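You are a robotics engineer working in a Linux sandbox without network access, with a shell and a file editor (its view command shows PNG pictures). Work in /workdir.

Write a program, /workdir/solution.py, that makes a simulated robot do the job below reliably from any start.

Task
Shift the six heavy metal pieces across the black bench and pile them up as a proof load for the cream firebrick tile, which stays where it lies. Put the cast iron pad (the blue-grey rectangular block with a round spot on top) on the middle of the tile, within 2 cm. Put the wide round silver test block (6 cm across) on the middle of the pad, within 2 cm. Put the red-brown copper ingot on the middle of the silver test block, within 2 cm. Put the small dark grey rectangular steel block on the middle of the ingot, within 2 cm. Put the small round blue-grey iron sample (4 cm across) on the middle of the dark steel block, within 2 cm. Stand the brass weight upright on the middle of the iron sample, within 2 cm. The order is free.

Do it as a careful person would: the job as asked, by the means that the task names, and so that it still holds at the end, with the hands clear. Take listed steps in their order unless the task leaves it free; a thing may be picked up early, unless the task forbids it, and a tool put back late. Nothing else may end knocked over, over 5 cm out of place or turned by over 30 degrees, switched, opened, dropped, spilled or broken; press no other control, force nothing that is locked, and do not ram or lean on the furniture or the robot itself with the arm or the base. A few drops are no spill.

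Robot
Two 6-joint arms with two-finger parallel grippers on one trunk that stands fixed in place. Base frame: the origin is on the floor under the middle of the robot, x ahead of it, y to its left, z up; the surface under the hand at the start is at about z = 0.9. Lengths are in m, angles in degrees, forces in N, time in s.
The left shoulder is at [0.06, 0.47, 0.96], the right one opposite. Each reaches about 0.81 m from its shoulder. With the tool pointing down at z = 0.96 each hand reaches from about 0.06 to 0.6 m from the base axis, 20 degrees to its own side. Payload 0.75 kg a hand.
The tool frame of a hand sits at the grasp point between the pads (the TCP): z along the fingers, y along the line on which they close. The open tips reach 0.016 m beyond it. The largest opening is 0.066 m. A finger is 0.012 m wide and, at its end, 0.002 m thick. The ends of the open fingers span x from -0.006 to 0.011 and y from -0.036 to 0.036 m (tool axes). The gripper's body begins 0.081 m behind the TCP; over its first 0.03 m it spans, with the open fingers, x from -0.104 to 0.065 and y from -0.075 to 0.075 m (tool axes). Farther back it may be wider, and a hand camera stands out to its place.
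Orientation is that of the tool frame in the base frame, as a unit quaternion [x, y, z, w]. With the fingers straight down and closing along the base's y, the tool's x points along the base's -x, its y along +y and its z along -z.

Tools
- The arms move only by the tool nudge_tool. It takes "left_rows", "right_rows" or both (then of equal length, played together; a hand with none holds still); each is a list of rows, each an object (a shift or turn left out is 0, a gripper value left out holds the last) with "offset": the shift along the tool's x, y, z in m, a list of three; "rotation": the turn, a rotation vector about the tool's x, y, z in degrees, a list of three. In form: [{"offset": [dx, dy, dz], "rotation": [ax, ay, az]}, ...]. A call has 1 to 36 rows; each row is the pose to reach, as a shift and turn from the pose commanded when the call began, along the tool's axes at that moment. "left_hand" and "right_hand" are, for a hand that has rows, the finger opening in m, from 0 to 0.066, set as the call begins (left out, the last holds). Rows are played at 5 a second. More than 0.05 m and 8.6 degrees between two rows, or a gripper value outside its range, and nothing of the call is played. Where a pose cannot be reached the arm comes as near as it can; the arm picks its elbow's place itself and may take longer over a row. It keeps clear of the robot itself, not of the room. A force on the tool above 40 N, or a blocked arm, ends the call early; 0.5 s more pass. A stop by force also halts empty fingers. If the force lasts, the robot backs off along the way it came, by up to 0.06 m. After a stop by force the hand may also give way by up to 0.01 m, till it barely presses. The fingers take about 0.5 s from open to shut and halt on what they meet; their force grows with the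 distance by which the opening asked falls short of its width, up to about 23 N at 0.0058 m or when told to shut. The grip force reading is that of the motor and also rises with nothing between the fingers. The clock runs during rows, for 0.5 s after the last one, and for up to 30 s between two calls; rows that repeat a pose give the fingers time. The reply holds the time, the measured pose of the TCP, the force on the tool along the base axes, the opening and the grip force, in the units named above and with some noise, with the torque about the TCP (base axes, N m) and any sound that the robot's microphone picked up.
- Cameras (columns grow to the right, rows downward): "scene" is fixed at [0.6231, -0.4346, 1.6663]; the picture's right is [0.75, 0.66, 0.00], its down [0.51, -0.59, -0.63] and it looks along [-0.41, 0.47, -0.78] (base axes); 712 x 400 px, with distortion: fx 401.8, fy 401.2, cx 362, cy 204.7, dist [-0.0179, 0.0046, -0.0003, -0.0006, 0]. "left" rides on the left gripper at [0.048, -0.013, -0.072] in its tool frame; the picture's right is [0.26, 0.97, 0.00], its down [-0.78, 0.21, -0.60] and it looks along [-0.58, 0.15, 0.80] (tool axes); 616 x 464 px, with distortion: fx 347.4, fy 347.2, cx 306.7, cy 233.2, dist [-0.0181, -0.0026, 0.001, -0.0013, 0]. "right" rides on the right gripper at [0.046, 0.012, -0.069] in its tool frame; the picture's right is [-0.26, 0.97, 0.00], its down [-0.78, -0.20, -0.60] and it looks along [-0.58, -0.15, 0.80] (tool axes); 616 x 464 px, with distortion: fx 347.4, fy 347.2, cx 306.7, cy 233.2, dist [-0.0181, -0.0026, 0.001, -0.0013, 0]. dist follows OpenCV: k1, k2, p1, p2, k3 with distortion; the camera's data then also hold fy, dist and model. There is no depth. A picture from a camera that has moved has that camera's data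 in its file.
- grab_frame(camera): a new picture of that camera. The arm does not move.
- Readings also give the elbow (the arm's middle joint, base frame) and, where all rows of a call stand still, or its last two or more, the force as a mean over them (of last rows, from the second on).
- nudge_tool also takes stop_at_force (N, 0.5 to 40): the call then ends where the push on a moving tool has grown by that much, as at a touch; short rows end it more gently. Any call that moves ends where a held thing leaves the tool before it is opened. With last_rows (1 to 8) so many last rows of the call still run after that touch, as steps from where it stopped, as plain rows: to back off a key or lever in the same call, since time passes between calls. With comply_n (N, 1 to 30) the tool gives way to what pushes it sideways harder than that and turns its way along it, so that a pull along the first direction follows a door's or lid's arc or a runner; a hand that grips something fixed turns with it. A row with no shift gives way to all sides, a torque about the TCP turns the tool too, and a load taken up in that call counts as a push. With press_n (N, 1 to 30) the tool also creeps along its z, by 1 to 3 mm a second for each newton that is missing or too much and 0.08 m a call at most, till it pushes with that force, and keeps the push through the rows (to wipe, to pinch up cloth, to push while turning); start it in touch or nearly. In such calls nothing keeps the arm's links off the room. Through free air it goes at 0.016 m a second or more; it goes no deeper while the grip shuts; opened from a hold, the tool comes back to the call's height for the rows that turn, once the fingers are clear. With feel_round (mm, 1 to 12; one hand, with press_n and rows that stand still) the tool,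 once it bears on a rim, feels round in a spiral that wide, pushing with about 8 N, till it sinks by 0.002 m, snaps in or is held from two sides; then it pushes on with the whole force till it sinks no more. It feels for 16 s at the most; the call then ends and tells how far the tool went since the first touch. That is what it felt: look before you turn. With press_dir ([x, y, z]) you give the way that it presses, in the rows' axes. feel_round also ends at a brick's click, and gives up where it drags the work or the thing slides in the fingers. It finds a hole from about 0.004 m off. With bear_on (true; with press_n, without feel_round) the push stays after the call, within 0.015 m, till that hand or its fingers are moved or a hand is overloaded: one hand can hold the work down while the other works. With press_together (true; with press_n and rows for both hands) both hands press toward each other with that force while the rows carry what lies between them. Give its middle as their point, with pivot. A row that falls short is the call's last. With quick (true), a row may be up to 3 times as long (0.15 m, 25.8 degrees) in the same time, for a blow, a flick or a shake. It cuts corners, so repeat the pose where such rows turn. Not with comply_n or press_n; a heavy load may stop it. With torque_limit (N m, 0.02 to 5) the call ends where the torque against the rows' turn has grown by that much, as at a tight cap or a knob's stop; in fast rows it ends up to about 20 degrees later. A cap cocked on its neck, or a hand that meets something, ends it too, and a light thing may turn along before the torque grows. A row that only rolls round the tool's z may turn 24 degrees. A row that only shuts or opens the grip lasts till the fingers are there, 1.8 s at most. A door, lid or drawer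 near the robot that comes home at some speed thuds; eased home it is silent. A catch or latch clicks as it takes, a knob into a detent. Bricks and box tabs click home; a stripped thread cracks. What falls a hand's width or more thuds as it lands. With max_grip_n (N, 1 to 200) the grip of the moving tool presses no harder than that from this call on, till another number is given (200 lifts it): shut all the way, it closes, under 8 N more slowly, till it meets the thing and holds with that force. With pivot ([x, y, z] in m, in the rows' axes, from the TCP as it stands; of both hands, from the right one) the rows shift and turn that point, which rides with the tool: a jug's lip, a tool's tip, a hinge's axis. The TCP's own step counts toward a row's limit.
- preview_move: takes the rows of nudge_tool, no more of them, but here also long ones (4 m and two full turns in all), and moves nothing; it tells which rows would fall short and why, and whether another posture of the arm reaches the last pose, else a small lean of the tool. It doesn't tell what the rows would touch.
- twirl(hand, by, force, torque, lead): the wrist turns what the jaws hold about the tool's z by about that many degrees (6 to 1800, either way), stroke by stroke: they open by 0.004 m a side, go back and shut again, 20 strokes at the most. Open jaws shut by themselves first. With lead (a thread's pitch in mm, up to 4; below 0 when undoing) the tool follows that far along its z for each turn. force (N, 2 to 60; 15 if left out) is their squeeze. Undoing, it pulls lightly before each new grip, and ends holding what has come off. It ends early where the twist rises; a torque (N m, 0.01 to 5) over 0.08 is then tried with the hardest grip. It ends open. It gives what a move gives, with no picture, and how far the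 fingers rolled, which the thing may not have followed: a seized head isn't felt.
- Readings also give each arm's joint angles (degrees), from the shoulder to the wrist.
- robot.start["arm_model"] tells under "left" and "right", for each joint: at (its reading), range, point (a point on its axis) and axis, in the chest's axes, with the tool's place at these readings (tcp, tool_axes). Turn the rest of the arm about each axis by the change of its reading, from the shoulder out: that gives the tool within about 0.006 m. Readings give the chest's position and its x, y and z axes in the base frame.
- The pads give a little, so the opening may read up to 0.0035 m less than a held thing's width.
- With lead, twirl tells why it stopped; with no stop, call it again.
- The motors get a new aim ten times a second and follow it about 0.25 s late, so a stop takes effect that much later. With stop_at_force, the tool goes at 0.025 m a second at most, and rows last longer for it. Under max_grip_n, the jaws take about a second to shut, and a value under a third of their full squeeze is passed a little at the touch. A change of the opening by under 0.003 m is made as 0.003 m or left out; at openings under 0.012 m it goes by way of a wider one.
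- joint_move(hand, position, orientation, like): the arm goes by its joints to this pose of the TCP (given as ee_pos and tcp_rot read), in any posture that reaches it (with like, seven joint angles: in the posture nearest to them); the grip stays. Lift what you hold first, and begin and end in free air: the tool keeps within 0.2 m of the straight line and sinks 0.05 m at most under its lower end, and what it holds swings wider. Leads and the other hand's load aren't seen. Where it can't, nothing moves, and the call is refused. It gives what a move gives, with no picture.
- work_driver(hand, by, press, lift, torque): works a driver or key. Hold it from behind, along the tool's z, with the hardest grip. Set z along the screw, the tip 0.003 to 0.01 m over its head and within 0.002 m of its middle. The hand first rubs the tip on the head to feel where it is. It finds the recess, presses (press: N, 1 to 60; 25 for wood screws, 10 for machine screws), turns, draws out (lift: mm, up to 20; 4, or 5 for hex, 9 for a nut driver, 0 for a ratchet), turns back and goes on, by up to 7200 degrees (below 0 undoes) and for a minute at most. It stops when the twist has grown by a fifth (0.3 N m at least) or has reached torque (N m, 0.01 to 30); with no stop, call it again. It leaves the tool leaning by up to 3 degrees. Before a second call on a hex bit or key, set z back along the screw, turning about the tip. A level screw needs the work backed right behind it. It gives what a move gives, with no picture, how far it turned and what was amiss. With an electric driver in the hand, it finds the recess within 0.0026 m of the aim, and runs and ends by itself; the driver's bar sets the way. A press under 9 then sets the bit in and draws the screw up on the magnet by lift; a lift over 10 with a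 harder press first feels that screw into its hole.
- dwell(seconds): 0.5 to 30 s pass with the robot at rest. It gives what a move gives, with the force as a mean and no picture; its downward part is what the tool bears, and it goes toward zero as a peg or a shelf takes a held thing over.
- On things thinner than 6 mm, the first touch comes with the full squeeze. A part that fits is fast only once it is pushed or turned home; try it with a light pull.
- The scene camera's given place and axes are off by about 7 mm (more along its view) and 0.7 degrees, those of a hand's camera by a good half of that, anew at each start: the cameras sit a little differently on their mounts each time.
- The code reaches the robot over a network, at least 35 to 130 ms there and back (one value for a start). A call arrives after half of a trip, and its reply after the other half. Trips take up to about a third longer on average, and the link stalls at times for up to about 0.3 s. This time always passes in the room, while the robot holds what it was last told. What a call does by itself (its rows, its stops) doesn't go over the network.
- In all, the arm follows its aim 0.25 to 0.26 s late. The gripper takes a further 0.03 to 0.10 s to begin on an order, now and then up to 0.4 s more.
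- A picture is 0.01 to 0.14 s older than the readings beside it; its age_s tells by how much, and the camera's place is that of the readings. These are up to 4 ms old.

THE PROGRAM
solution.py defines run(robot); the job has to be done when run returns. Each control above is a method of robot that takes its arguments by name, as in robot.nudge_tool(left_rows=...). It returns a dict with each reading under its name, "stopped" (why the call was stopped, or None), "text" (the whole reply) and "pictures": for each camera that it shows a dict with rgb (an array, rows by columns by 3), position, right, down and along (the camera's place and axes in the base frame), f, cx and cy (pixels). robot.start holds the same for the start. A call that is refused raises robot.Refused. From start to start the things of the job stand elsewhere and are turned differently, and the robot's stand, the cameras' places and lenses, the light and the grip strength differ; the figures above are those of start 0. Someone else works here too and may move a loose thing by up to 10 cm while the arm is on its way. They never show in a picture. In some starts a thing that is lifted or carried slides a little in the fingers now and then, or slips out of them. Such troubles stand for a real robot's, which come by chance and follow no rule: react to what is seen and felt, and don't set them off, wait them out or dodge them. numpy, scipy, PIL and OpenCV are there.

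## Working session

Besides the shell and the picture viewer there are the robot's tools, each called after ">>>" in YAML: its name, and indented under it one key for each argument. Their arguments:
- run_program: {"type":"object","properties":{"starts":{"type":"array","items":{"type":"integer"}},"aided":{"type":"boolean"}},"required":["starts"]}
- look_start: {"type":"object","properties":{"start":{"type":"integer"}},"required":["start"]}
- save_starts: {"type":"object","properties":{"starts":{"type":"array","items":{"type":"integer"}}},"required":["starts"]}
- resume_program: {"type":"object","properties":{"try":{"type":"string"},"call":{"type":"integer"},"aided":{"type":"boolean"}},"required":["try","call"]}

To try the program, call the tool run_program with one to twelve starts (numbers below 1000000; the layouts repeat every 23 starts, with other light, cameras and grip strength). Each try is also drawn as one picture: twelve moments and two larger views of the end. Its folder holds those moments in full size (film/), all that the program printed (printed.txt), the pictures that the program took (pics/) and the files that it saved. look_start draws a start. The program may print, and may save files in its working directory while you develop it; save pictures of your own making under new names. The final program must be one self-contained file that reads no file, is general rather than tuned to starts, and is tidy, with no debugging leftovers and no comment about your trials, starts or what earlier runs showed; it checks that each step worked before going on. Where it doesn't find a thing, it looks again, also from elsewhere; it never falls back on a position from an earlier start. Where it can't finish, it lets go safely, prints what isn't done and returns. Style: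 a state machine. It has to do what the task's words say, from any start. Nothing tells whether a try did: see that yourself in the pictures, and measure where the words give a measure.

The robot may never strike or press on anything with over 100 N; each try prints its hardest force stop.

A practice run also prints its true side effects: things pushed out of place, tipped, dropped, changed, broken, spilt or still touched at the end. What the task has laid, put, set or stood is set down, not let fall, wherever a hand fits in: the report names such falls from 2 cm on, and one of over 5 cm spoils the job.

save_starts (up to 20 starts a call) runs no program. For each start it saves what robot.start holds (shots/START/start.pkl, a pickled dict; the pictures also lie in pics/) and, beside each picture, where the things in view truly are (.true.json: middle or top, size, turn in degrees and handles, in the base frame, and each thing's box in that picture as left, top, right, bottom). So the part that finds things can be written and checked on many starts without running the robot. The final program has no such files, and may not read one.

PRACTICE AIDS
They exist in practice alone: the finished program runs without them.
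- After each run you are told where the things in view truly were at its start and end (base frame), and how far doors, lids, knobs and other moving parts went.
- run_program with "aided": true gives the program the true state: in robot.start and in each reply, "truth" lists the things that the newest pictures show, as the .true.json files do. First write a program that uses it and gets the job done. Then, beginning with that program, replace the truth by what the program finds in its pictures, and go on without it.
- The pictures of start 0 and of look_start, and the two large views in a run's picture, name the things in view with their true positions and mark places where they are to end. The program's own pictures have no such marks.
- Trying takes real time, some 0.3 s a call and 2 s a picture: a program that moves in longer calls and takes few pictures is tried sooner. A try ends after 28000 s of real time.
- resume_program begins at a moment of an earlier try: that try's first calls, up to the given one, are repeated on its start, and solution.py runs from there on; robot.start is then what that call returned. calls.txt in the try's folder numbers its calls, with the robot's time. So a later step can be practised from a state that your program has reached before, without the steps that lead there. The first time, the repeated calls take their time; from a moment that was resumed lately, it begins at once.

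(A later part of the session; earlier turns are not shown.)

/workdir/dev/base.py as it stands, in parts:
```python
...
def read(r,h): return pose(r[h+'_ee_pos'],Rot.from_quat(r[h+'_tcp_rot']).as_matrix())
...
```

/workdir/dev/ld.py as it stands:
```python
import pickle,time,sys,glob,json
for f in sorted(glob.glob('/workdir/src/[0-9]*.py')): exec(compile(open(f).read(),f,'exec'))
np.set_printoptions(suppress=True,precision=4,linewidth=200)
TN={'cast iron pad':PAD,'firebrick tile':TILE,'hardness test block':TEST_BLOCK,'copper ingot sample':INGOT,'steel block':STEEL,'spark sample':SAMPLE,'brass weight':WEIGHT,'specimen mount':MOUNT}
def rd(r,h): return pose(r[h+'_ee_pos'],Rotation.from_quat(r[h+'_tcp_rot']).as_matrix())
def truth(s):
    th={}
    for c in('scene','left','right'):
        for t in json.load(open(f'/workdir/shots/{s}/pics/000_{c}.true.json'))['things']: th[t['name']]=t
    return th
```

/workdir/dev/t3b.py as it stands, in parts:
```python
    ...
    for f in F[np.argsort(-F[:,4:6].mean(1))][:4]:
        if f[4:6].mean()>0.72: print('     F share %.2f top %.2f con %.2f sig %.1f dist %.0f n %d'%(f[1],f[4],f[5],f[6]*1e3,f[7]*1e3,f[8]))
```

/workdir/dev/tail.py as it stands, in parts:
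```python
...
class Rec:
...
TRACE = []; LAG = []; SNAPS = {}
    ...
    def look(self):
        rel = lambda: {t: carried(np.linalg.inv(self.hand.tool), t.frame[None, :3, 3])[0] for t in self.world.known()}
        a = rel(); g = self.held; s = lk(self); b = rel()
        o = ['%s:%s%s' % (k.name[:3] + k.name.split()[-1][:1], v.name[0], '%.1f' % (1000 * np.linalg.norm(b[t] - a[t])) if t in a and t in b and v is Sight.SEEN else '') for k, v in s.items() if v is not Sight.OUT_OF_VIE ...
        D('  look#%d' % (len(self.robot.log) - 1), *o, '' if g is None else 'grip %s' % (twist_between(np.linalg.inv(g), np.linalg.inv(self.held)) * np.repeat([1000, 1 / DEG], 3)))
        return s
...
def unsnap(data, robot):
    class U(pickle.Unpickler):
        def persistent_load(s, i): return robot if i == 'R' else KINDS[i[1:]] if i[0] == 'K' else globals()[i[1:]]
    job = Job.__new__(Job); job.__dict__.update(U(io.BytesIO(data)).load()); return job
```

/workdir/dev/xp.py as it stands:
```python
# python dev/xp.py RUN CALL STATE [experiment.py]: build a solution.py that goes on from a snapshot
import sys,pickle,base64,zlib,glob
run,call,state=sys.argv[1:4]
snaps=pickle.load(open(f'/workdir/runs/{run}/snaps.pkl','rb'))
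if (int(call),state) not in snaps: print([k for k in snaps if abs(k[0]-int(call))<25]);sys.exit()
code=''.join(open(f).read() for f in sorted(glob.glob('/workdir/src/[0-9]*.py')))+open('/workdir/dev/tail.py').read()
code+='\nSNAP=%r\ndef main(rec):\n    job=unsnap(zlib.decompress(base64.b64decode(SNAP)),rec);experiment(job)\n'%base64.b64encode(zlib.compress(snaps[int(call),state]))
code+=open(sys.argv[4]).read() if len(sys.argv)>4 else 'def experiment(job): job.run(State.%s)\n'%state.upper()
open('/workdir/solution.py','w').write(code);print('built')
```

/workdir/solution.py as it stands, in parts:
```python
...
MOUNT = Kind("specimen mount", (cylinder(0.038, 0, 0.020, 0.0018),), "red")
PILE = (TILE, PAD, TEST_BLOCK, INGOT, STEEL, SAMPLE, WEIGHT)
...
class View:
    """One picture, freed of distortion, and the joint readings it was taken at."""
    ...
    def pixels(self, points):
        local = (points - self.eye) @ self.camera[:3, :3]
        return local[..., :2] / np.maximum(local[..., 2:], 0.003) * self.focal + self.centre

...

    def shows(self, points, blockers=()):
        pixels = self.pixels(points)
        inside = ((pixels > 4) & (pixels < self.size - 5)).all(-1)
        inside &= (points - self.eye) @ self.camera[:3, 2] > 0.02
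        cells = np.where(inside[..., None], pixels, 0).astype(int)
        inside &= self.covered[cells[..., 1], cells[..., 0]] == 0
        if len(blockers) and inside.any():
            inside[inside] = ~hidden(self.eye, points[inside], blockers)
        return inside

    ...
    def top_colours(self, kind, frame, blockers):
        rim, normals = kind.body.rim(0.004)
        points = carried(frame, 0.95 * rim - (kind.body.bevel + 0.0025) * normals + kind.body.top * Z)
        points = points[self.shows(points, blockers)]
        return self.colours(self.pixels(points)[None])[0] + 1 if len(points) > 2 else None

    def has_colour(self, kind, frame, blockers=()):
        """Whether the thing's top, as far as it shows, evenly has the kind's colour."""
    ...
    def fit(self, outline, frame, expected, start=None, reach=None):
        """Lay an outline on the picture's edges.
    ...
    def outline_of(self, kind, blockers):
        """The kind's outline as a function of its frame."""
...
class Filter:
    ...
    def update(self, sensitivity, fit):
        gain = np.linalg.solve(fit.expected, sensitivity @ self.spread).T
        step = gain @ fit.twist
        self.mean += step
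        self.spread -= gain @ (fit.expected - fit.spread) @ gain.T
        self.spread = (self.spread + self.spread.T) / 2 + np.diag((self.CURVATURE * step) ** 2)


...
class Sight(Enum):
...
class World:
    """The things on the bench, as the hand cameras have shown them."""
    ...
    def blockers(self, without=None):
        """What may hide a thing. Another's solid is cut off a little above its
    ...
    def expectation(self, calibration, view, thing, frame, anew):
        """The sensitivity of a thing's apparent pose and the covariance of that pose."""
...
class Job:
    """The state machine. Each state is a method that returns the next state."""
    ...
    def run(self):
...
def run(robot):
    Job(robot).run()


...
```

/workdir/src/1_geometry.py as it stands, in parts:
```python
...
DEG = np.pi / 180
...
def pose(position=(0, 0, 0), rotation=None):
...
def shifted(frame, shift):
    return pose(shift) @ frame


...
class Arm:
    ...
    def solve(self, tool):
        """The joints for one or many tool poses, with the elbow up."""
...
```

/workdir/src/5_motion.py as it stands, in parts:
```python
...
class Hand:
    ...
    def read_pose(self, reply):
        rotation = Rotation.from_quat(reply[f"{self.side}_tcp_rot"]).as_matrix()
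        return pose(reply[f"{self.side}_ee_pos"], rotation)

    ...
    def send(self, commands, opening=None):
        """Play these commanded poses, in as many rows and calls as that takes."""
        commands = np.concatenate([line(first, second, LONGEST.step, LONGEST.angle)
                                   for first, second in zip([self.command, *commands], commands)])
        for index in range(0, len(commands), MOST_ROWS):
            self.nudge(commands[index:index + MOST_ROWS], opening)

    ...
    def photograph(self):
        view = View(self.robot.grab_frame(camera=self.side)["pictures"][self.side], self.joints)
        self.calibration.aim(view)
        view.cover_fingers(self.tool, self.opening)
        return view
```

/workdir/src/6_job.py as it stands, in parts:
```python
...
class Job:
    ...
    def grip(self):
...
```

>>> resume_program:
  try: "011_start3"
  call: 131

```text
start 3: the program ran to its end; ended at 264 s after 45 calls; force stops 0; side effects: kept coin is still touched; picture: runs/013_start3/film.png
truly, at the start (base frame, m): cast iron pad middle [0.448, -0.244, 0.91], turned -90.0 degrees; firebrick tile middle [0.328, -0.115, 0.916], turned -40.0 degrees; hardness test block middle [0.344, 0.0, 0.907], turned -90.0 degrees; copper ingot sample middle [0.441, -0.148, 0.911], turned -90.0 degrees; steel block middle [0.336, 0.092, 0.912], turned 179.0 degrees; spark sample middle [0.289, 0.152, 0.909], turned 3.0 degrees; brass weight middle [0.531, -0.18, 0.929], turned -92.0 degrees; metallurgical microscope photo button middle [0.385, 0.098, 0.946], slid to -0.0 (shut 0.0, open 0.004); metallurgical microscope power switch middle [0.385, 0.05, 0.941], turned to -0.0 degrees (shut 0.0, open 24.0); microscope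 lamp knob middle [0.379, 0.16, 0.94], turned to 0.0 degrees (shut 0.0, open 120.0); specimen mount middle [0.349, 0.23, 0.91], turned -110.0 degrees; focus knob middle [0.46, 0.01, 0.948], turned to 0.0 degrees (shut 0.0, open 270.0); objective turret middle [0.617, 0.108, 1.017], turned to 0.0 degrees (shut 0.0, open 120.0); specimen dryer heat switch middle [0.455, 0.42, 0.943], turned to -0.0 degrees (shut 0.0, open 24.0); dishes drawer middle [0.515, 0.07, 0.764], slid to 0.0 (shut 0.0, open 0.44)
truly, at the end (base frame, m): cast iron pad middle [0.327, -0.111, 0.942], turned -39.0 degrees; firebrick tile middle [0.328, -0.114, 0.916], turned -40.0 degrees; hardness test block middle [0.328, -0.112, 0.959], turned -100.0 degrees; copper ingot sample middle [0.327, -0.111, 0.978], turned -75.0 degrees; steel block middle [0.33, -0.11, 1.001], turned 135.0 degrees; spark sample middle [0.29, 0.155, 0.973], turned 2.0 degrees; brass weight middle [0.531, -0.18, 0.929], turned -92.0 degrees; microscope lamp knob middle [0.379, 0.16, 0.94], turned to 0.0 degrees (shut 0.0, open 120.0); metallurgical microscope photo button middle [0.385, 0.098, 0.946], slid to -0.0 (shut 0.0, open 0.004); specimen mount middle [0.349, 0.23, 0.91], turned -110.0 degrees; metallurgical microscope power switch middle [0.385, 0.05, 0.941], turned to -0.0 degrees (shut 0.0, open 24.0); focus knob middle [0.46, 0.01, 0.948], turned to 0.0 degrees (shut 0.0, open 270.0); specimen dryer power switch middle [0.455, 0.47, 0.943], turned to -0.0 degrees (shut 0.0, open 24.0); ultrasonic bath power switch middle [0.444, 0.597, 0.945], turned to -0.0 degrees (shut 0.0, open 24.0); specimen dryer heat switch middle [0.455, 0.42, 0.943], turned to -0.0 degrees (shut 0.0, open 24.0); ultrasonic bath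 start button middle [0.444, 0.638, 0.952], slid to -0.0 (shut 0.0, open 0.004)
truly, parts that move: metallurgical microscope photo button slides from 0 (shut) to 4 (open) mm: -0 at the start, -0 to -0 on the way, -0 at the end; metallurgical microscope power switch turns from 0 (shut) to 24 (open) degrees: -0 at the start, -0 to -0 on the way, -0 at the end; microscope lamp knob turns from 0 (shut) to 120 (open) degrees: 0 at the start, 0 to 0 on the way, 0 at the end; focus knob turns from 0 (shut) to 270 (open) degrees: 0 at the start, 0 to 0 on the way, 0 at the end; objective turret turns from 0 (shut) to 120 (open) degrees: 0 at the start, 0 to 0 on the way, 0 at the end; specimen dryer heat switch turns from 0 (shut) to 24 (open) degrees: -0 at the start, -0 to -0 on the way, -0 at the end; dishes drawer slides from 0 (shut) to 440 (open) mm: 0 at the start, 0 to 0 on the way, 0 at the end; specimen dryer power switch turns from 0 (shut) to 24 (open) degrees: -0 at the start, -0 to -0 on the way, -0 at the end
held 0.041
1 41.0 [-0.4 -0.5 -0.2] m:S0.3 iros:S grip [ 0.3  0.2 -1.   0.1 -0.  -0.1]
2 41.0 [-0.8 -1.2  0.9] #7 spem:S0.1 iros:S grip [-0.  0. -0.  0. -0. -0.]
3 41.0 [-0.5 -0.4  4.3] m:S0.3 iros:S grip [ 0.   0.  -0.1 -0.   0.   0. ]
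4 41.0 [-0.5 -0.3  5.5] m:S0.1 iros:S grip [-0.  -0.   0.1  0.  -0.1 -0.1]
5 41.0 [-1.  -1.   6.4] m:S0.1 iros:S grip [ 0.  -0.  -0.   0.   0.  -0.1]
6 41.0 [-0.3  0.1 11.4] m:S0.1 iros:S grip [-0.   0.1  0.1 -0.1 -0.1  0.1]
7 41.0 [-0.1  0.2 13.7] m:S0.1 iros:S grip [-0.  -0.   0.1  0.  -0.  -0. ]
8 41.0 [-0.3  0.  15.7] m:S0.1 iros:S grip [-0.   0.   0.  -0.  -0.1  0. ]
9 41.0 [-0.1 -0.3 17.2] 21 spem:S0.1 iros:S grip [-0. -0.  0.  0.  0. -0.]
10 41.0 [-0.2 -0.4 19.8] 23 spem:S0.1 iros:S grip [-0. -0.  0.  0.  0. -0.]
11 41.0 [-0.3 -0.1 22.5] m:S0.0 iros:S grip [ 0.   0.  -0.  -0.   0.   0.1]
12 41.0 [ 0.2  0.1 25.8] 27 spem:S0.1 iros:S grip [-0.  0. -0. -0. -0.  0.]
13 41.0 [ 0.1 -0.2 27.6] 29 spem:S0.1 iros:S grip [ 0. -0. -0.  0.  0. -0.]
14 41.0 [ 0.1  0.5 32.3] ook#31 iros:S grip [-0.   0.   0.  -0.  -0.   0.1]
15 41.0 [ 0.5  0.3 35.3] ook#33 iros:S grip [ 0.  -0.  -0.1  0.1  0.  -0.1]
16 41.0 [ 0.3  0.8 39.6]   look#35 iros:S grip [-0.  0. -0.  0. -0. -0.]
17 41.0 [ 0.8  1.  44.3] ook#37 iros:S grip [-0.   0.   0.  -0.1 -0.1  0.1]
18 41.0 [ 1.1  1.7 50.5] ook#39 iros:S grip [ 0.1 -0.  -0.1  0.   0.2 -0. ]
19 41.0 [ 1.4  2.6 56.7] ook#41 iros:S grip [ 0.   0.  -0.1 -0.1  0.   0.1]
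20 41.0 [ 1.6  2.4 60.1] ook#43 iros:S grip [-0.  -0.   0.  -0.  -0.1  0.1]
21 41.0 [ 1.5  2.2 64. ] ook#45 iros:S grip [-0.1  0.   0.2  0.1  0.  -0.2]
```

```bash
cd /workdir && cat > dev/e1.py <<'E'
def experiment(job):
    job.grip();h=job.hand;h.calibration.load=0.18;T=h.tool;C=h.command
    try:
        h.send([shifted(C,k*0.007*Z) for k in range(1,11)]);job.look()
        print('%.1f'%(1000*h.opening),1000*(h.tool-T)[:3,3],TRACE[-1][-50:])
    except Halted as e: print(e,1000*(h.tool-T)[:3,3]);h.photograph()
E
python dev/xp.py 011_start3 131 grip dev/e1.py
```

```text
built
```

>>> resume_program:
  try: "011_start3"
  call: 131

```text
start 3: the program ran to its end; ended at 240 s after 3 calls; force stops 0; side effects: kept coin is still touched; picture: runs/014_start3/film.png
truly, at the start (base frame, m): cast iron pad middle [0.448, -0.244, 0.91], turned -90.0 degrees; firebrick tile middle [0.328, -0.115, 0.916], turned -40.0 degrees; hardness test block middle [0.344, 0.0, 0.907], turned -90.0 degrees; copper ingot sample middle [0.441, -0.148, 0.911], turned -90.0 degrees; steel block middle [0.336, 0.092, 0.912], turned 179.0 degrees; spark sample middle [0.289, 0.152, 0.909], turned 3.0 degrees; brass weight middle [0.531, -0.18, 0.929], turned -92.0 degrees; metallurgical microscope photo button middle [0.385, 0.098, 0.946], slid to -0.0 (shut 0.0, open 0.004); metallurgical microscope power switch middle [0.385, 0.05, 0.941], turned to -0.0 degrees (shut 0.0, open 24.0); microscope lamp knob middle [0.379, 0.16, 0.94], turned to 0.0 degrees (shut 0.0, open 120.0); specimen mount middle [0.349, 0.23, 0.91], turned -110.0 degrees; focus knob middle [0.46, 0.01, 0.948], turned to 0.0 degrees (shut 0.0, open 270.0); objective turret middle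 [0.617, 0.108, 1.017], turned to 0.0 degrees (shut 0.0, open 120.0); specimen dryer heat switch middle [0.455, 0.42, 0.943], turned to -0.0 degrees (shut 0.0, open 24.0); dishes drawer middle [0.515, 0.07, 0.764], slid to 0.0 (shut 0.0, open 0.44)
truly, at the end (base frame, m): cast iron pad middle [0.327, -0.111, 0.942], turned -39.0 degrees; firebrick tile middle [0.328, -0.114, 0.916], turned -40.0 degrees; hardness test block middle [0.328, -0.112, 0.959], turned -100.0 degrees; copper ingot sample middle [0.327, -0.111, 0.978], turned -75.0 degrees; steel block middle [0.33, -0.11, 1.001], turned 135.0 degrees; spark sample middle [0.289, 0.153, 0.953], turned 2.0 degrees; brass weight middle [0.531, -0.18, 0.929], turned -92.0 degrees; microscope lamp knob middle [0.379, 0.16, 0.94], turned to 0.0 degrees (shut 0.0, open 120.0); metallurgical microscope photo button middle [0.385, 0.098, 0.946], slid to -0.0 (shut 0.0, open 0.004); specimen mount middle [0.349, 0.23, 0.91], turned -110.0 degrees; metallurgical microscope power switch middle [0.385, 0.05, 0.941], turned to -0.0 degrees (shut 0.0, open 24.0); focus knob middle [0.46, 0.01, 0.948], turned to 0.0 degrees (shut 0.0, open 270.0); specimen dryer power switch middle [0.455, 0.47, 0.943], turned to -0.0 degrees (shut 0.0, open 24.0); ultrasonic bath power switch middle [0.444, 0.597, 0.945], turned to -0.0 degrees (shut 0.0, open 24.0); specimen dryer heat switch middle [0.455, 0.42, 0.943], turned to -0.0 degrees (shut 0.0, open 24.0); dishes drawer middle [0.515, 0.07, 0.764], slid to 0.0 (shut 0.0, open 0.44)
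truly, parts that move: metallurgical microscope photo button slides from 0 (shut) to 4 (open) mm: -0 at the start, -0 to -0 on the way, -0 at the end; metallurgical microscope power switch turns from 0 (shut) to 24 (open) degrees: -0 at the start, -0 to -0 on the way, -0 at the end; microscope lamp knob turns from 0 (shut) to 120 (open) degrees: 0 at the start, 0 to 0 on the way, 0 at the end; focus knob turns from 0 (shut) to 270 (open) degrees: 0 at the start, 0 to 0 on the way, 0 at the end; objective turret turns from 0 (shut) to 120 (open) degrees: 0 at the start, 0 to 0 on the way, 0 at the end; specimen dryer heat switch turns from 0 (shut) to 24 (open) degrees: -0 at the start, -0 to -0 on the way, -0 at the end; dishes drawer slides from 0 (shut) to 440 (open) mm: 0 at the start, 0 to 0 on the way, 0 at the end; specimen dryer power switch turns from 0 (shut) to 24 (open) degrees: -0 at the start, -0 to -0 on the way, -0 at the end
41.0 [ 0.8  0.8 44.3] look#3 iros:S grip [ 0.2  0.4 -0.8 -0.1 -0.1  0.1]
```

```bash
cd /workdir && cat > dev/q2.py <<'E'
exec(open('/workdir/dev/ld.py').read());exec(open('/workdir/dev/tail.py').read())
np.set_printoptions(precision=2)
class R:
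    class Refused(Exception):pass
job=unsnap(pickle.load(open('runs/011_start3/snaps.pkl','rb'))[131,'grip'],R())
h=job.hand
for d in('013','014'):
  C=h.command
  L=pickle.load(open(f'runs/{d}_start3/log.pkl','rb'))
  for n,k,o in L[1:]:
    if n!='nudge_tool':continue
    r=k['right_rows'][-1]
    C=C@pose(r['offset'],Rotation.from_rotvec(r['rotation'],degrees=True).as_matrix())
    c=(h.arm.solve(C)-h.joints)/DEG;a=(h.arm.solve(h.read_pose(o))-h.joints)/DEG
    print('cmd',c[[1,2,4]],'act',a[[1,2,4]],'lag',(c-a)[[1,2,4]],o['right_ft_force'])
E
python dev/q2.py; cat dev/lagfit.py
```

```text
cmd [ 0.08 -1.57  0.48] act [-0.24 -0.49  0.37] lag [ 0.33 -1.08  0.11] [-6.8, -15.4, 0.2]
cmd [ 0.08 -1.57  0.48] act [-0.23 -0.48  0.36] lag [ 0.32 -1.1   0.12] [-5.8, -14.0, 0.1]
cmd [ 0.08 -1.57  0.48] act [-0.28 -0.55  0.4 ] lag [ 0.36 -1.02  0.08] [-5.9, -13.2, 0.3]
cmd [ 0.29 -1.98  1.09] act [-0.28 -0.71  0.87] lag [ 0.57 -1.27  0.22] [-8.3, -22.5, -2.9]
cmd [ 0.48 -2.41  1.7 ] act [-0.25 -1.07  1.68] lag [ 0.74 -1.34  0.02] [-8.2, -22.2, -3.5]
cmd [ 0.67 -2.85  2.32] act [-0.25 -1.75  2.33] lag [ 0.92 -1.1  -0.01] [-9.1, -23.4, -4.5]
cmd [ 0.85 -3.31  2.95] act [-0.34 -2.25  3.  ] lag [ 1.19 -1.06 -0.05] [-7.9, -21.5, -5.6]
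cmd [ 1.02 -3.78  3.58] act [-0.33 -2.59  3.77] lag [ 1.34 -1.19 -0.19] [-8.9, -18.0, -6.3]
cmd [ 1.17 -4.27  4.22] act [-0.27 -3.38  4.38] lag [ 1.44 -0.89 -0.16] [-8.3, -20.3, -6.1]
cmd [ 1.32 -4.78  4.87] act [-0.29 -3.91  5.03] lag [ 1.61 -0.86 -0.16] [-7.1, -18.8, -6.9]
cmd [ 1.46 -5.3   5.53] act [-0.31 -4.46  5.84] lag [ 1.77 -0.84 -0.32] [-6.8, -17.6, -7.2]
cmd [ 1.59 -5.85  6.19] act [-0.32 -4.85  6.47] lag [ 1.9  -1.   -0.28] [-5.2, -14.2, -8.6]
cmd [ 1.7  -6.41  6.86] act [-0.2  -5.15  6.88] lag [ 1.9  -1.26 -0.02] [-5.2, -13.8, -8.6]
cmd [ 1.81 -6.99  7.54] act [-0.25 -5.82  7.66] lag [ 2.05 -1.17 -0.12] [-6.0, -12.5, -8.3]
cmd [ 1.9  -7.59  8.23] act [-0.22 -6.4   8.28] lag [ 2.12 -1.19 -0.05] [-5.4, -13.2, -8.5]
cmd [ 1.98 -8.21  8.92] act [-0.13 -6.65  8.7 ] lag [ 2.11 -1.57  0.22] [-4.8, -10.5, -9.8]
cmd [ 2.05 -8.86  9.63] act [-0.24 -7.79  9.85] lag [ 2.29 -1.07 -0.22] [-4.5, -12.3, -9.3]
cmd [ 2.11 -9.52 10.34] act [-0.05 -7.96 10.09] lag [ 2.16 -1.56  0.26] [-3.7, -11.2, -9.0]
cmd [  2.15 -10.21  11.07] act [-0.03 -8.76 10.89] lag [ 2.18 -1.45  0.18] [-5.0, -11.0, -10.1]
cmd [  2.18 -10.92  11.8 ] act [-0.03 -9.65 11.78] lag [ 2.21 -1.27  0.03] [-5.0, -11.6, -9.6]
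cmd [  2.2  -11.66  12.55] act [ -0.   -10.73  12.73] lag [ 2.2  -0.93 -0.18] [-6.2, -13.9, -9.2]
cmd [  2.2  -12.42  13.31] act [ -0.04 -11.9   13.68] lag [ 2.23 -0.52 -0.38] [-5.6, -15.8, -10.6]
cmd [  2.18 -13.21  14.08] act [ -0.12 -12.78  14.64] lag [ 2.3  -0.43 -0.57] [-6.1, -15.1, -10.0]
cmd [  2.15 -14.03  14.86] act [ -0.03 -13.36  15.31] lag [ 2.18 -0.67 -0.45] [-5.2, -14.9, -10.5]
cmd [ 0.08 -1.57  0.48] act [-0.24 -0.49  0.37] lag [ 0.33 -1.08  0.11] [-6.8, -15.4, 0.2]
cmd [  2.19 -11.28  12.18] act [-0.16 -9.96 12.26] lag [ 2.35 -1.33 -0.08] [-3.5, -9.6, -10.4]
import pickle,sys,numpy as np
np.set_printoptions(suppress=True,precision=2,linewidth=200)
R=[(d,)+r for d in sys.argv[1:] for r in pickle.load(open(d+'/lag.pkl','rb')) if r[7]]
D=180/np.pi
for j in range(6):
    rows=[r for r in R if abs(r[4][j])==1 and abs(r[7][j]-r[2][j])*D>0.5 and np.sign(r[7][j]-r[2][j])==r[4][j]]
    A=np.array([[r[4][j],r[4][j]*abs(r[9][0][j]+r[9][1][j]),-r[9][0][j],-r[9][1][j]] for r in rows]);y=np.array([(r[6][j]-r[7][j])*D for r in rows])
    if j==0: A=A[:,:1]
    c=np.linalg.solve(A.T@A+.05*np.eye(A.shape[1]),A.T@y);res=y-A@c;e=np.array([(r[7][j]-r[3][j])*D for r in rows])
    print(j,len(rows),'fr,fr/t,arm,load',c,'res %.2f'%res.std(),'err now %.2f'%np.sqrt((e**2).mean()),'torque rms',np.sqrt((A[:,2:]**2).mean(0)),'by hand',np.array([res[[r[0]==d and r[1]==h for r in rows]].mean() for d in sys.argv[1:] for h in('left','right')]))
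```

```bash
cd /workdir && cat dev/t8.py dev/t9.py; grep -n "plan iron" -A200 runs/011_start7/trace.txt | grep -v "^.*== \(choose\|approach\|search\)" | cut -c1-150 | head -120
```

```text
exec(open('dev/ld.py').read())
class FH:
    def __init__(s,side,arm): s.side=side;s.arm=arm;s.parked=False
def mk(s):
    st=pickle.load(open(f'shots/{s}/start.pkl','rb'));th={}
    for k in(s,s+23):
        if k<40: th.update(truth(k))
    w=World()
    if 'microscope lamp knob' in th: o=np.array(th['microscope lamp knob']['centre'][:2])+[.011,-.05]
    else: o=np.array(th['focus knob']['centre'][:2])+[-.07,.1]
    w.kalman.mean[w.microscope_slot]=o;w.microscope_known=True
    for nm,k in TN.items():
        if nm in th: w.things[k].put(pose(th[nm]['centre'])@turn(Z,th[nm]['yaw']*DEG),BENCH,0.001)
    return st,w,{h:Arm(st['arm_model'][h],np.array(st['chest position'])) for h in('right','left')}
def desc(T): return 'y%.0f t%.0f'%(np.arctan2(-T[0,1],T[1,1])/DEG,np.arcsin(-T[2,0])/DEG)
if __name__=='__main__':
  for s in map(int,sys.argv[1:]):
    st,w,arms=mk(s);o='%2d'%s;t0=time.time();pl=Planner(w,[FH(h,a) for h,a in arms.items()])
    for sup,k in zip(PILE,PILE[1:]):
        t=w.things[k];goal=Goal(w.things[sup])
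        for it in range(4):
            tr=pl.next_transfer(t,goal) if t.known else None
            if tr is None: o+=' | %s NONE'%k.name;t.put(goal.frame(0),goal.support.top,.001);break
            p=tr.pick;kk=tr.piece.kind;sp=Space(w,tr.hand.arm);rest=pose((.235,1.06*tr.hand.arm.shoulder[1],1.15))@pointing_down(0,0)
            T=tr.piece.frame@p.grip
            r1=sp.route(rest,shifted(T,p.hover),p.opening)
            r2=Space(w,tr.hand.arm,tr.piece).route(shifted(T,sum(p.lift)),shifted(tr.goal.frame(tr.yaw)@p.grip,.04*Z),opening_for(grip_width(kk,p.grip)),carried(np.linalg.inv(p.grip),kk.hull()))
            o+=' | %s %s %.1f'%(kk.name.split()[-1][:3] if kk is not STEEL else 'ste',tr.hand.side[0],tr.cost)
            if tr.cost>3: o+=' t%.0f i%.0f'%(slant(p.grip)/DEG,imbalance(kk,p.grip))
            b=tr.hand.arm.solve(np.array([T,shifted(T,p.hover),tr.goal.frame(tr.yaw)@p.grip]))[:,2].min()/DEG
            if b<55: o+=' B%.0f'%b
            if len(p.lift)>1:o+=' slide'
            if r1 is None: o+=' NOROUTE1'
            if r2 is None: o+=' NOROUTE2'
            f=tr.goal.frame(tr.yaw);tr.piece.put(f,f[2,3],.001)
            if tr.goal.support: break
            o+=' >bench'
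    print(o,'%.0fs'%(time.time()-t0),flush=True)
exec(open('dev/t8.py').read().split("if __name__")[0])
names=['bench','head','eyeR','eyeL','knob','b1','b2','stage','cam','blue','red','focus','dryer','mon']
def diag(s,kind,top=4):
    st,w,arms=mk(s)
    for sup,k in zip(PILE,PILE[1:]):
        if k is kind: break
        w.things[k].put(Goal(w.things[sup]).frame(heading(w.things[sup].frame)),w.things[sup].top,.001)
    t=w.things[kind]
    print(s,kind.name,'rel',t.place-w.microscope[:2],'abs',t.place,'yaw %.0f'%(heading(t.frame)/DEG),'others',[(x.kind.name[:4],np.round(x.place-t.place,3)) for x in w.known(t) if np.linalg.norm(x.place-t.place)<.1])
    nm=names+[x.kind.name[:5] for x in w.known(t) for _ in x.kind.parts]
    for h,a in arms.items():
        sp=Space(w,a,t);tools=t.frame@grips(kind);out=[]
        for T,g in zip(tools,grips(kind)):
            op=opening_for(grip_width(kind,g)+.008)
            S=sweep(T[None],-HOVER*T[:3,2])
            room=a.room(a.solve(S)).min()/DEG
            gp=sp.arm_gaps(S,op).min(axis=1)[0]-sp.needed
            out.append((min(gp[1:].min(),(room-2)/1000,.012)-slant(T)/200-imbalance(kind,g)/2000,desc(T)+' i%.0f'%imbalance(kind,g),'room %.0f'%room,nm[1+gp[1:].argmin()],'%.1f'%(1000*gp[1:].min())))
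        out.sort(reverse=True)
        print('  ',h,[o[1:] for o in out[:top]])
for a in sys.argv[1:]: diag(int(a.split(':')[0]),globals()[a.split(':')[1]])
131:  plan iron sample left cost 0.1 yaw -165 tilt -10 imb 0.0 open 60 lift [ 0.  0. 30.] to [315.7  75.8]
133-  move l 2 to [278.7 256.8 988.9] miss [1.  0.  0.8] ang 0.4
134-  look#126 iros:S60.4 
135-  move l 1 to [278.7 256.8 988.9] miss [-0.  -0.4 -0.6] ang 0.2
136-!! The iron sample lies elsewhere than planned.
138:  plan iron sample left cost 1.9 yaw 165 tilt -40 imb 0.0 open 60 lift [ 0.  0. 30.] to steel block
140-  move l 1 to [264.  218.  970.7] miss [-0.2  0.1  0.5] ang 0.1
141-  look#129 iros:S23.8 
142-  move l 1 to [264.  218.  970.7] miss [-0.3 -0.4 -0.3] ang 0.1
143-!! The iron sample lies elsewhere than planned.
145:  plan iron sample left cost 2.0 yaw 165 tilt -40 imb 0.0 open 60 lift [ 0.  0. 30.] to steel block
147-  move l 1 to [272.5 195.9 970.7] miss [ 0.4 -1.2  2.3] ang 0.1
148-  look#132 iros:S0.1 
149-  move l 1 to [300.9 188.3 935.7] miss [-0.3  0.  -1.8] ang 0.1
150-  look#134 iros:M 
151-  move l 1 to [272.5 195.9 970.7] miss [0.1 1.4 0.8] ang 0.4
152-!! The iron sample does not show where it is expected.
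155-  move l 1 to [ 279.6  193.1 1019.2] miss [-0.2 -0.5  0.5] ang 0.3
156-  look#137 iros:S0.3 
158:  plan iron sample left cost 2.0 yaw 165 tilt -40 imb 0.0 open 60 lift [ 0.  0. 30.] to steel block
160-  move l 1 to [272.5 196.  970.7] miss [ 0.9 -0.9  0. ] ang 0.3
161-  look#139 iros:S0.1 
162-  move l 1 to [300.9 188.5 935.7] miss [ 0.7 -1.8  2.5] ang 0.5
163-  look#141 iros:M 
164-  move l 1 to [300.9 188.5 935.7] miss [-1.2  1.8 -1.7] ang 0.3
165-  move l 1 to [300.9 188.5 935.7] miss [ 0.3  0.4 -0.1] ang 0.5
166-  move l 1 to [316.  184.4 917.1] miss [ 0.4 -1.  -0.6] ang 0.5
167-  look#145 iros:S0.6 
168-== grip #146 t=284
169-  opening 0.0 -> 41.0 moved [ 1.2 -1.  -0.1]
170-== lift #147 t=286
171-  move l 1 to [316.7 184.1 948.1] miss [-0.7 -2.1  0.9] ang 0.8
172-  look#148 iros:S grip [-0.4 -0.  -1.4 -0.  -3.6 -0.1]
173-== carry #149 t=288
174-  move l 2 to [ 320.7  -63.6 1070.8] miss [2.3 0.7 0.5] ang 0.5
175-== set_down #150 t=293
176-  look#150 firt:S1.0 braw:S1.2 iros:S grip [-0.1 -0.  -0.2 -0.3 -1.  -0.5]
177-  move l 1 to [ 320.5  -63.6 1042.6] miss [-0.6 -0.1  0.9] ang 0.2
178-  look#152 firt:S0.2 copi:S0.2 braw:S0.3 iros:S grip [ 0.   0.1 -0.2 -0.2 -0.4 -0.4]
179-  move l 1 to [ 320.6  -63.6 1034.4] miss [-0.1 -0.8  0.6] ang 0.3
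180-  lowered [ 0.6 -1.  -1.8] steps 2 True
181-== release #156 t=298
182-  opening 58.1 -> 58.1 moved [-0.9 -0.  -1.3]
183-  move l 1 to [ 286.5  -29.2 1081.2] miss [ 0.7  0.8 -2.1] ang 0.4
184-  look#158 firt:S0.4 silb:S0.5 copi:S0.4 steb:S0.5 iros:S0.5 braw:S0.5 
186-  plan brass weight right cost 1.4 yaw 90 tilt 30 imb 0.0 open 58 lift [ 0.  0. 30.] to iron sample
188-  move l 2 to [ 245.   498.3 1160. ] miss [ 0.1 -0.5 -0.8] ang 0.5
189-  move r 1 to [445.3 -97.8 997. ] miss [ 0.5 -1.5 -3. ] ang 0.4
190-  look#162 braw:M 
191-  move r 1 to [445.3 -97.8 997. ] miss [1.6 1.2 1.3] ang 0.3
192-!! The brass weight does not show where it is expected.
195-  move r 1 to [ 442.8 -103.2 1061.6] miss [0.9 0.5 1.7] ang 0.4
196-  look#165 firt:S0.3 braw:S0.4 spem:M 
198-  plan brass weight right cost 1.0 yaw 90 tilt 30 imb 0.0 open 58 lift [ 0.  0. 30.] to iron sample
200-  move r 1 to [445.4 -97.9 997. ] miss [0.2 0.4 0.1] ang 0.4
201-  look#167 braw:M 
202-  move r 1 to [445.4 -97.9 997. ] miss [-0.4  0.6  0.8] ang 0.2
203-!! The brass weight does not show where it is expected.
206-  move r 1 to [ 442.9 -103.2 1061.6] miss [0.4 0.5 3.1] ang 0.6
207-  look#170 firt:S0.5 braw:S0.6 spem:M 
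209-  plan brass weight right cost 1.1 yaw -75 tilt -30 imb 0.0 open 58 lift [ 0.  0. 30.] to iron sample
211-  move r 1 to [ 456.1 -101.7  994. ] miss [ 0.1 -0.1 -2.1] ang 0.2
212-  look#175 firt:S0.5 braw:M 
213-  move r 1 to [ 456.1 -101.7  994. ] miss [-0.1  0.3  1.5] ang 0.2
214-!! The brass weight does not show where it is expected.
217-  move r 1 to [ 404.4  -69.9 1061.6] miss [-0.8 -0.8 -1.5] ang 0.2
218-  look#179 braw:S0.9 
220-  plan brass weight right cost 1.1 yaw -90 tilt -30 imb 0.0 open 58 lift [ 0.  0. 30.] to iron sample
222-  move r 1 to [ 445.4 -103.2  994. ] miss [-0.8  0.6  0.3] ang 0.3
223-  look#183 firt:S1.1 braw:M 
224-  move r 1 to [ 445.4 -103.2  994. ] miss [-0.6  0.5  0.7] ang 0.2
225-!! The brass weight does not show where it is expected.
228-  move r 1 to [ 404.5  -69.9 1061.6] miss [1.  1.  0.7] ang 0.3
229-  look#187 braw:S0.7 
231-  plan brass weight right cost 1.1 yaw 105 tilt 30 imb 0.0 open 58 lift [ 0.  0. 30.] to iron sample
233-  move r 1 to [454.8 -96.7 997. ] miss [0.2 0.4 1. ] ang 0.5
234-  look#190 braw:M 
235-  move r 1 to [454.8 -96.7 997. ] miss [-0.6  0.6  1.8] ang 0.4
236-!! The brass weight does not show where it is expected.
239-  move r 1 to [ 442.9 -103.3 1061.6] miss [-0.6 -1.2  2.4] ang 0.1
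240-  look#193 firt:S0.3 braw:S0.3 spem:M 
242-  plan brass weight right cost 2.5 yaw -60 tilt -30 imb 0.0 open 58 lift [ 0.  0. 30.] to iron sample
244-!! A move has ended early: row 23 steps farther than a row can; nothing moved
245-== recover #195 t=425
246-  move r 1 to [ 443.4 -109.9 1088. ] miss [ 0.1 -0.1 -1. ] ang 0.5
248-  plan brass weight right cost 2.5 yaw -60 tilt -30 imb 0.0 open 58 lift [ 0.  0. 30.] to iron sample
250-  move r 2 to [466.2 -97.6 994. ] miss [1.1 0.5 0.5] ang 0.4
251-  look#201 firt:S0.5 braw:M 
252-  move r 1 to [466.2 -97.6 994. ] miss [-0.8 -0.1  1.8] ang 0.5
253-!! The brass weight does not show where it is expected.
256-  move r 1 to [ 404.5  -70.  1061.6] miss [ 0.7 -0.  -2.5] ang 0.2
257-  look#206 braw:S0.6 
259-  plan brass weight right cost 2.5 yaw 90 tilt 30 imb 0.0 open 58 lift [ 0.  0. 30.] to iron sample
261-  move r 1 to [445.4 -98.  997. ] miss [-0.3  0.5 -0.1] ang 0.1
262-  look#209 braw:M 
263-  move r 1 to [445.4 -98.  997. ] miss [-0.7  0.3 -0.2] ang 0.1
264-!! The brass weight does not show where it is expected.
267-  move r 1 to [ 443.  -103.3 1061.6] miss [0.8 0.  1.3] ang 0.4
268-  look#212 firt:S0.1 braw:S0.1 spem:M 
270-  plan brass weight right cost 2.5 yaw -105 tilt -10 imb 0.0 open 58 lift [ 0.  0. 30.] to iron sample
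272-!! A move has ended early: row 8 steps farther than a row can; nothing moved
273-== recover #214 t=496
274-  move r 1 to [ 442.4 -111.2 1089.4] miss [ 0.6 -0.5  2.4] ang 0.5
276-  plan brass weight right cost 2.5 yaw -105 tilt -10 imb 0.0 open 58 lift [ 0.  0. 30.] to iron sample
278-!! A move has ended early: row 2 steps farther than a row can; nothing moved
279-== recover #217 t=503
280-  move r 1 to [ 442.9 -117.7 1116.2] miss [-0.2 -0.8  2.3] ang 0.5
282-  plan brass weight right cost 2.5 yaw -105 tilt -10 imb 0.0 open 58 lift [ 0.  0. 30.] to iron sample
284-  move r 2 to [ 441.2  -77.6 1004.3] miss [0.9 0.4 0.3] ang 0.2
285-  look#222 firt:S0.1 braw:S0.1 
286-  move r 1 to [443.1 -70.6 963.4] miss [0.7 0.6 3. ] ang 0.6
287-  look#224 braw:S0.3 
288-  move r 1 to [443.1 -70.7 963.4] miss [ 0.5 -0.7 -3.1] ang 0.6
289-  move r 1 to [443.1 -70.7 963.4] miss [-0.3  0.2 -0. ] ang 0.3
290-  move r 1 to [444.3 -65.9 935.4] miss [1.  0.5 2.5] ang 0.2
291-  look#228 braw:S0.2 
292-  move r 1 to [444.4 -65.9 935.4] miss [ 0.5 -0.6  2.9] ang 0.3
293-  move r 1 to [444.4 -65.9 935.4] miss [-1.1 -2.  -7. ] ang 0.7
294-  move r 1 to [444.4 -65.9 935.4] miss [0.9 0.4 0.6] ang 0.0
295-== grip #232 t=543
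```

```bash
cd /workdir && python dev/pics.py 011_start7 126 129 134 162 175 165 && cat dev/pics.py
```

```text
import sys,pickle,cv2,numpy as np,glob
d=glob.glob('/workdir/runs/'+sys.argv[1])[0];L=pickle.load(open(d+'/log.pkl','rb'));a=list(map(int,sys.argv[2:]))
idx=[i for i in (range(a[0],-a[1]+1) if len(a)==2 and a[1]<0 else a) if L[i][0]=='grab_frame']
ims=[];sc=1 if len(idx)<=4 else .62
for i in idx:
    c=L[i][1]['camera'];im=cv2.resize(np.array(L[i][2]['pictures'][c]['rgb'])[...,::-1],None,fx=sc,fy=sc,interpolation=cv2.INTER_AREA);cv2.putText(im,'%d %s'%(i,c[0]),(4,18),0,.6,(0,255,255),2);ims.append(im)
n=2 if len(idx)<=4 else 3 if len(idx)<=6 else 4
while len(ims)%n: ims.append(0*ims[0])
cv2.imwrite('/workdir/dev/m1.png',np.vstack([np.hstack(ims[i:i+n]) for i in range(0,len(ims),n)]))
```

View /workdir/dev/m1.png

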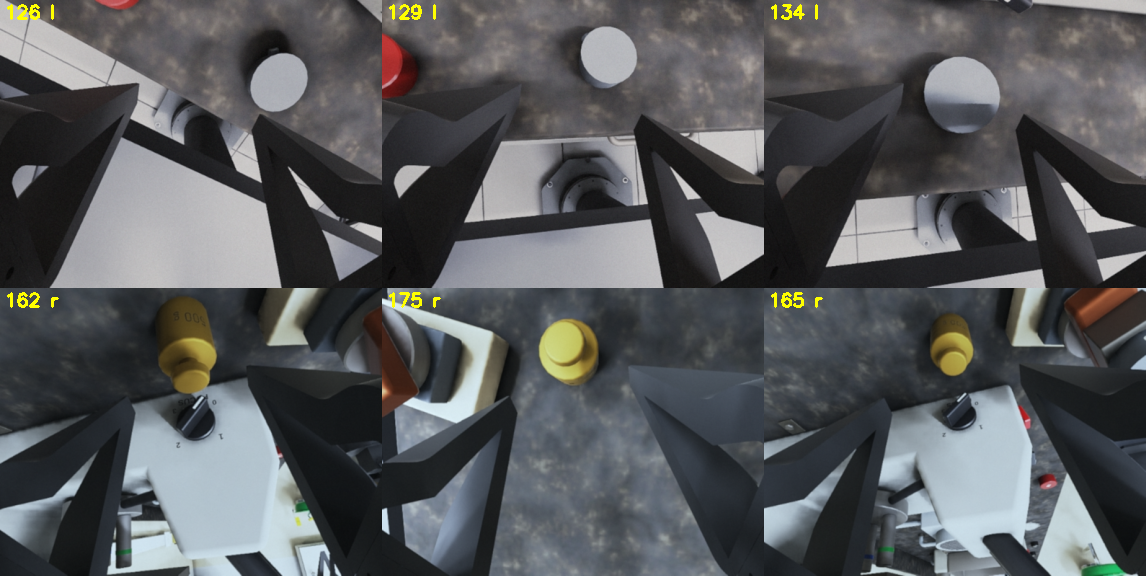

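```bash
cd /workdir && cat > dev/miss.py <<'E'
# replay runs with their own code and list why things were called missing
import sys,pickle,importlib.util,numpy as np,cv2,io,contextlib
np.set_printoptions(suppress=True,precision=2,linewidth=200)
out=[]
for d in sys.argv[2:]:
    sp=importlib.util.spec_from_file_location('S',d+'/solution.py');S=importlib.util.module_from_spec(sp);sys.modules['S']=S;sp.loader.exec_module(S)
    L=pickle.load(open(d+'/log.pkl','rb'))
    class End(BaseException):pass
    class R:
        class Refused(Exception):pass
        def __init__(s):s.start=L[0][2];s.i=0
        def __getattr__(s,n):
            def f(**k):
                s.i+=1
                if s.i>=min(len(L),260) or L[s.i][0]!=n:raise End
                if isinstance(L[s.i][2],str):raise s.Refused(L[s.i][2])
                return L[s.i][2]
            return f
    r=R();f0=S.World.follow
    def follow(self,cal,view,thing,extra,start=None):
        s=f0(self,cal,view,thing,extra,start)
        if s is S.Sight.MISSING and start is None and r.i>32:
            out.append(dict(run=d.split('/')[-1],i=r.i,kind=thing.kind.name,view={k:v for k,v in view.__dict__.items() if k!='edge_list'},frame=thing.frame,blockers=self.blockers(thing)+list(extra),expected=self.expectation(cal,view,thing,thing.frame,False)[1]))
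        return s
    S.World.follow=follow
    try:
        with contextlib.redirect_stdout(io.StringIO()): S.Job(r).run()
    except End:pass
pickle.dump(out,open(sys.argv[1],'wb'));print(len(out))
E
cat > dev/miss2.py <<'E'
exec(open('/workdir/dev/ld.py').read());np.set_printoptions(precision=2)
K={k.name:k for k in PILE+(MOUNT,)};ims=[]
for c in sum([pickle.load(open(f,'rb')) for f in sys.argv[1:]],[]):
    v=View.__new__(View);v.__dict__.update(c['view']);v.edge_list=None;k=K[c['kind']]
    ol=v.outline_of(k,c['blockers']);fit=v.fit(ol,c['frame'],c['expected']);fr=fit.frame if fit else c['frame']
    col=v.top_colours(k,fr,c['blockers']);s=''
    if col is not None:
        m=np.median(col,0);s='rg %.2f bg %.2f lv %.0f even %.2f n %d'%(np.log(m[0]/m[1]),np.log(m[2]/m[1]),m.mean(),(np.linalg.norm(col-m,axis=1)<0.33*np.linalg.norm(m)).mean(),len(col))
    print(len(ims),c['run'][2:],c['i'],k.name[:12],'share %.2f'%ol(c['frame']).share,'nofit' if not fit else 'top %.2f con %.2f sur %.0f'%(fit.top_match,fit.contour_match,fit.surprise),v.has_colour(k,fr,c['blockers']),s)
    im=np.clip(v.image[...,::-1],0,255).astype(np.uint8).copy();px=v.pixels(ol(fr).points);cx,cy=px.mean(0) if len(px) else (300,200);R=max(30,1.4*np.abs(px-[cx,cy]).max()) if len(px) else 100
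    M=np.array([[80/R,0,80-cx*80/R],[0,80/R,80-cy*80/R]]);im=cv2.warpAffine(im,M,(160,160))
    for p in px@M[:,:2].T+M[:,2]: im[int(np.clip(p[1],0,159)),int(np.clip(p[0],0,159))]=(0,255,0)
    cv2.putText(im,str(len(ims)),(2,14),0,.5,(0,255,255),1);ims.append(im)
while len(ims)%8: ims.append(0*ims[0])
cv2.imwrite('/workdir/dev/m1.png',np.vstack([np.hstack(ims[i:i+8]) for i in range(0,len(ims),8)]))
E
(timeout 500 python dev/miss.py dev/ms1.pkl runs/011_start7 runs/010_start0 runs/010_start1 & timeout 500 python dev/miss.py dev/ms2.pkl runs/010_start2 runs/009_start4; wait) 2>&1 | tail -3; python dev/miss2.py dev/ms1.pkl dev/ms2.pkl
```

```text
4
22
0 1_start7 99 silver test  share 0.47 top 0.85 con 0.90 sur 0 False rg -0.05 bg 0.08 lv 111 even 0.64 n 11
1 1_start7 126 iron sample share 1.00 top 0.16 con 0.14 sur 2 True rg 0.02 bg 0.05 lv 96 even 1.00 n 33
2 1_start7 129 iron sample share 1.00 top 0.11 con 0.10 sur 0 False rg 0.03 bg 0.05 lv 90 even 0.55 n 33
3 1_start7 134 iron sample share 1.00 top 0.97 con 0.71 sur 0 False rg -0.02 bg 0.04 lv 179 even 0.58 n 33
4 1_start7 141 iron sample share 1.00 top 0.94 con 0.72 sur 1 False rg -0.01 bg 0.03 lv 178 even 0.64 n 33
5 1_start7 162 brass weight share 1.00 top 0.98 con 0.84 sur 0 False rg 0.18 bg -0.86 lv 97 even 0.42 n 31
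6 1_start7 165 specimen mou share 1.00 top 0.90 con 0.92 sur 0 False rg 0.46 bg 0.07 lv 142 even 1.00 n 29
7 1_start7 167 brass weight share 1.00 top 1.00 con 0.82 sur 0 False rg 0.20 bg -0.85 lv 90 even 0.32 n 31
8 1_start7 170 specimen mou share 1.00 top 0.90 con 0.92 sur 0 False rg 0.45 bg 0.07 lv 147 even 1.00 n 29
9 1_start7 175 brass weight share 1.00 top 0.89 con 0.80 sur 2 False rg -0.02 bg -0.64 lv 170 even 0.68 n 31
10 1_start7 183 brass weight share 1.00 top 0.81 con 0.80 sur 1 False rg 0.00 bg -0.73 lv 165 even 0.61 n 31
11 1_start7 190 brass weight share 1.00 top 0.95 con 0.84 sur 0 False rg 0.17 bg -0.82 lv 110 even 0.48 n 31
12 1_start7 193 specimen mou share 1.00 top 0.97 con 0.97 sur 0 False rg 0.45 bg 0.07 lv 147 even 1.00 n 29
13 1_start7 201 brass weight share 1.00 top 0.84 con 0.80 sur 3 False rg -0.01 bg -0.67 lv 156 even 0.74 n 31
14 1_start7 209 brass weight share 1.00 top 0.98 con 0.81 sur 0 False rg 0.19 bg -0.86 lv 91 even 0.35 n 31
15 1_start7 212 specimen mou share 1.00 top 0.97 con 0.97 sur 1 False rg 0.46 bg 0.07 lv 143 even 1.00 n 29
16 0_start0 98 copper ingot share 1.00 top 1.00 con 1.00 sur 0 False rg 0.22 bg -0.14 lv 158 even 1.00 n 58
17 0_start0 100 silver test  share 0.49 top 0.88 con 0.69 sur 1 False rg 0.31 bg -0.07 lv 58 even 0.54 n 26
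18 0_start0 100 copper ingot share 1.00 top 1.00 con 0.86 sur 4 False rg 0.17 bg -0.19 lv 123 even 1.00 n 58
19 0_start0 104 silver test  share 0.77 top 0.99 con 0.89 sur 1 False rg 0.12 bg 0.00 lv 54 even 0.33 n 40
20 0_start1 54 specimen mou share 0.59 top 0.88 con 0.90 sur 0 False rg 0.39 bg 0.00 lv 160 even 1.00 n 18
21 0_start1 130 steel block share 0.45 top 1.00 con 0.86 sur 1 False rg 0.05 bg -0.04 lv 138 even 0.59 n 17
22 0_start2 45 specimen mou share 0.59 top 0.94 con 0.92 sur 0 False rg 0.47 bg 0.00 lv 146 even 0.89 n 18
23 9_start4 54 specimen mou share 1.00 top 0.93 con 0.94 sur 0 False rg 0.41 bg 0.03 lv 148 even 1.00 n 29
24 9_start4 60 specimen mou share 1.00 top 0.93 con 0.94 sur 1 False rg 0.28 bg 0.03 lv 160 even 1.00 n 29
25 9_start4 91 specimen mou share 0.79 top 1.00 con 1.00 sur 0 False rg 0.42 bg 0.03 lv 145 even 1.00 n 29
```

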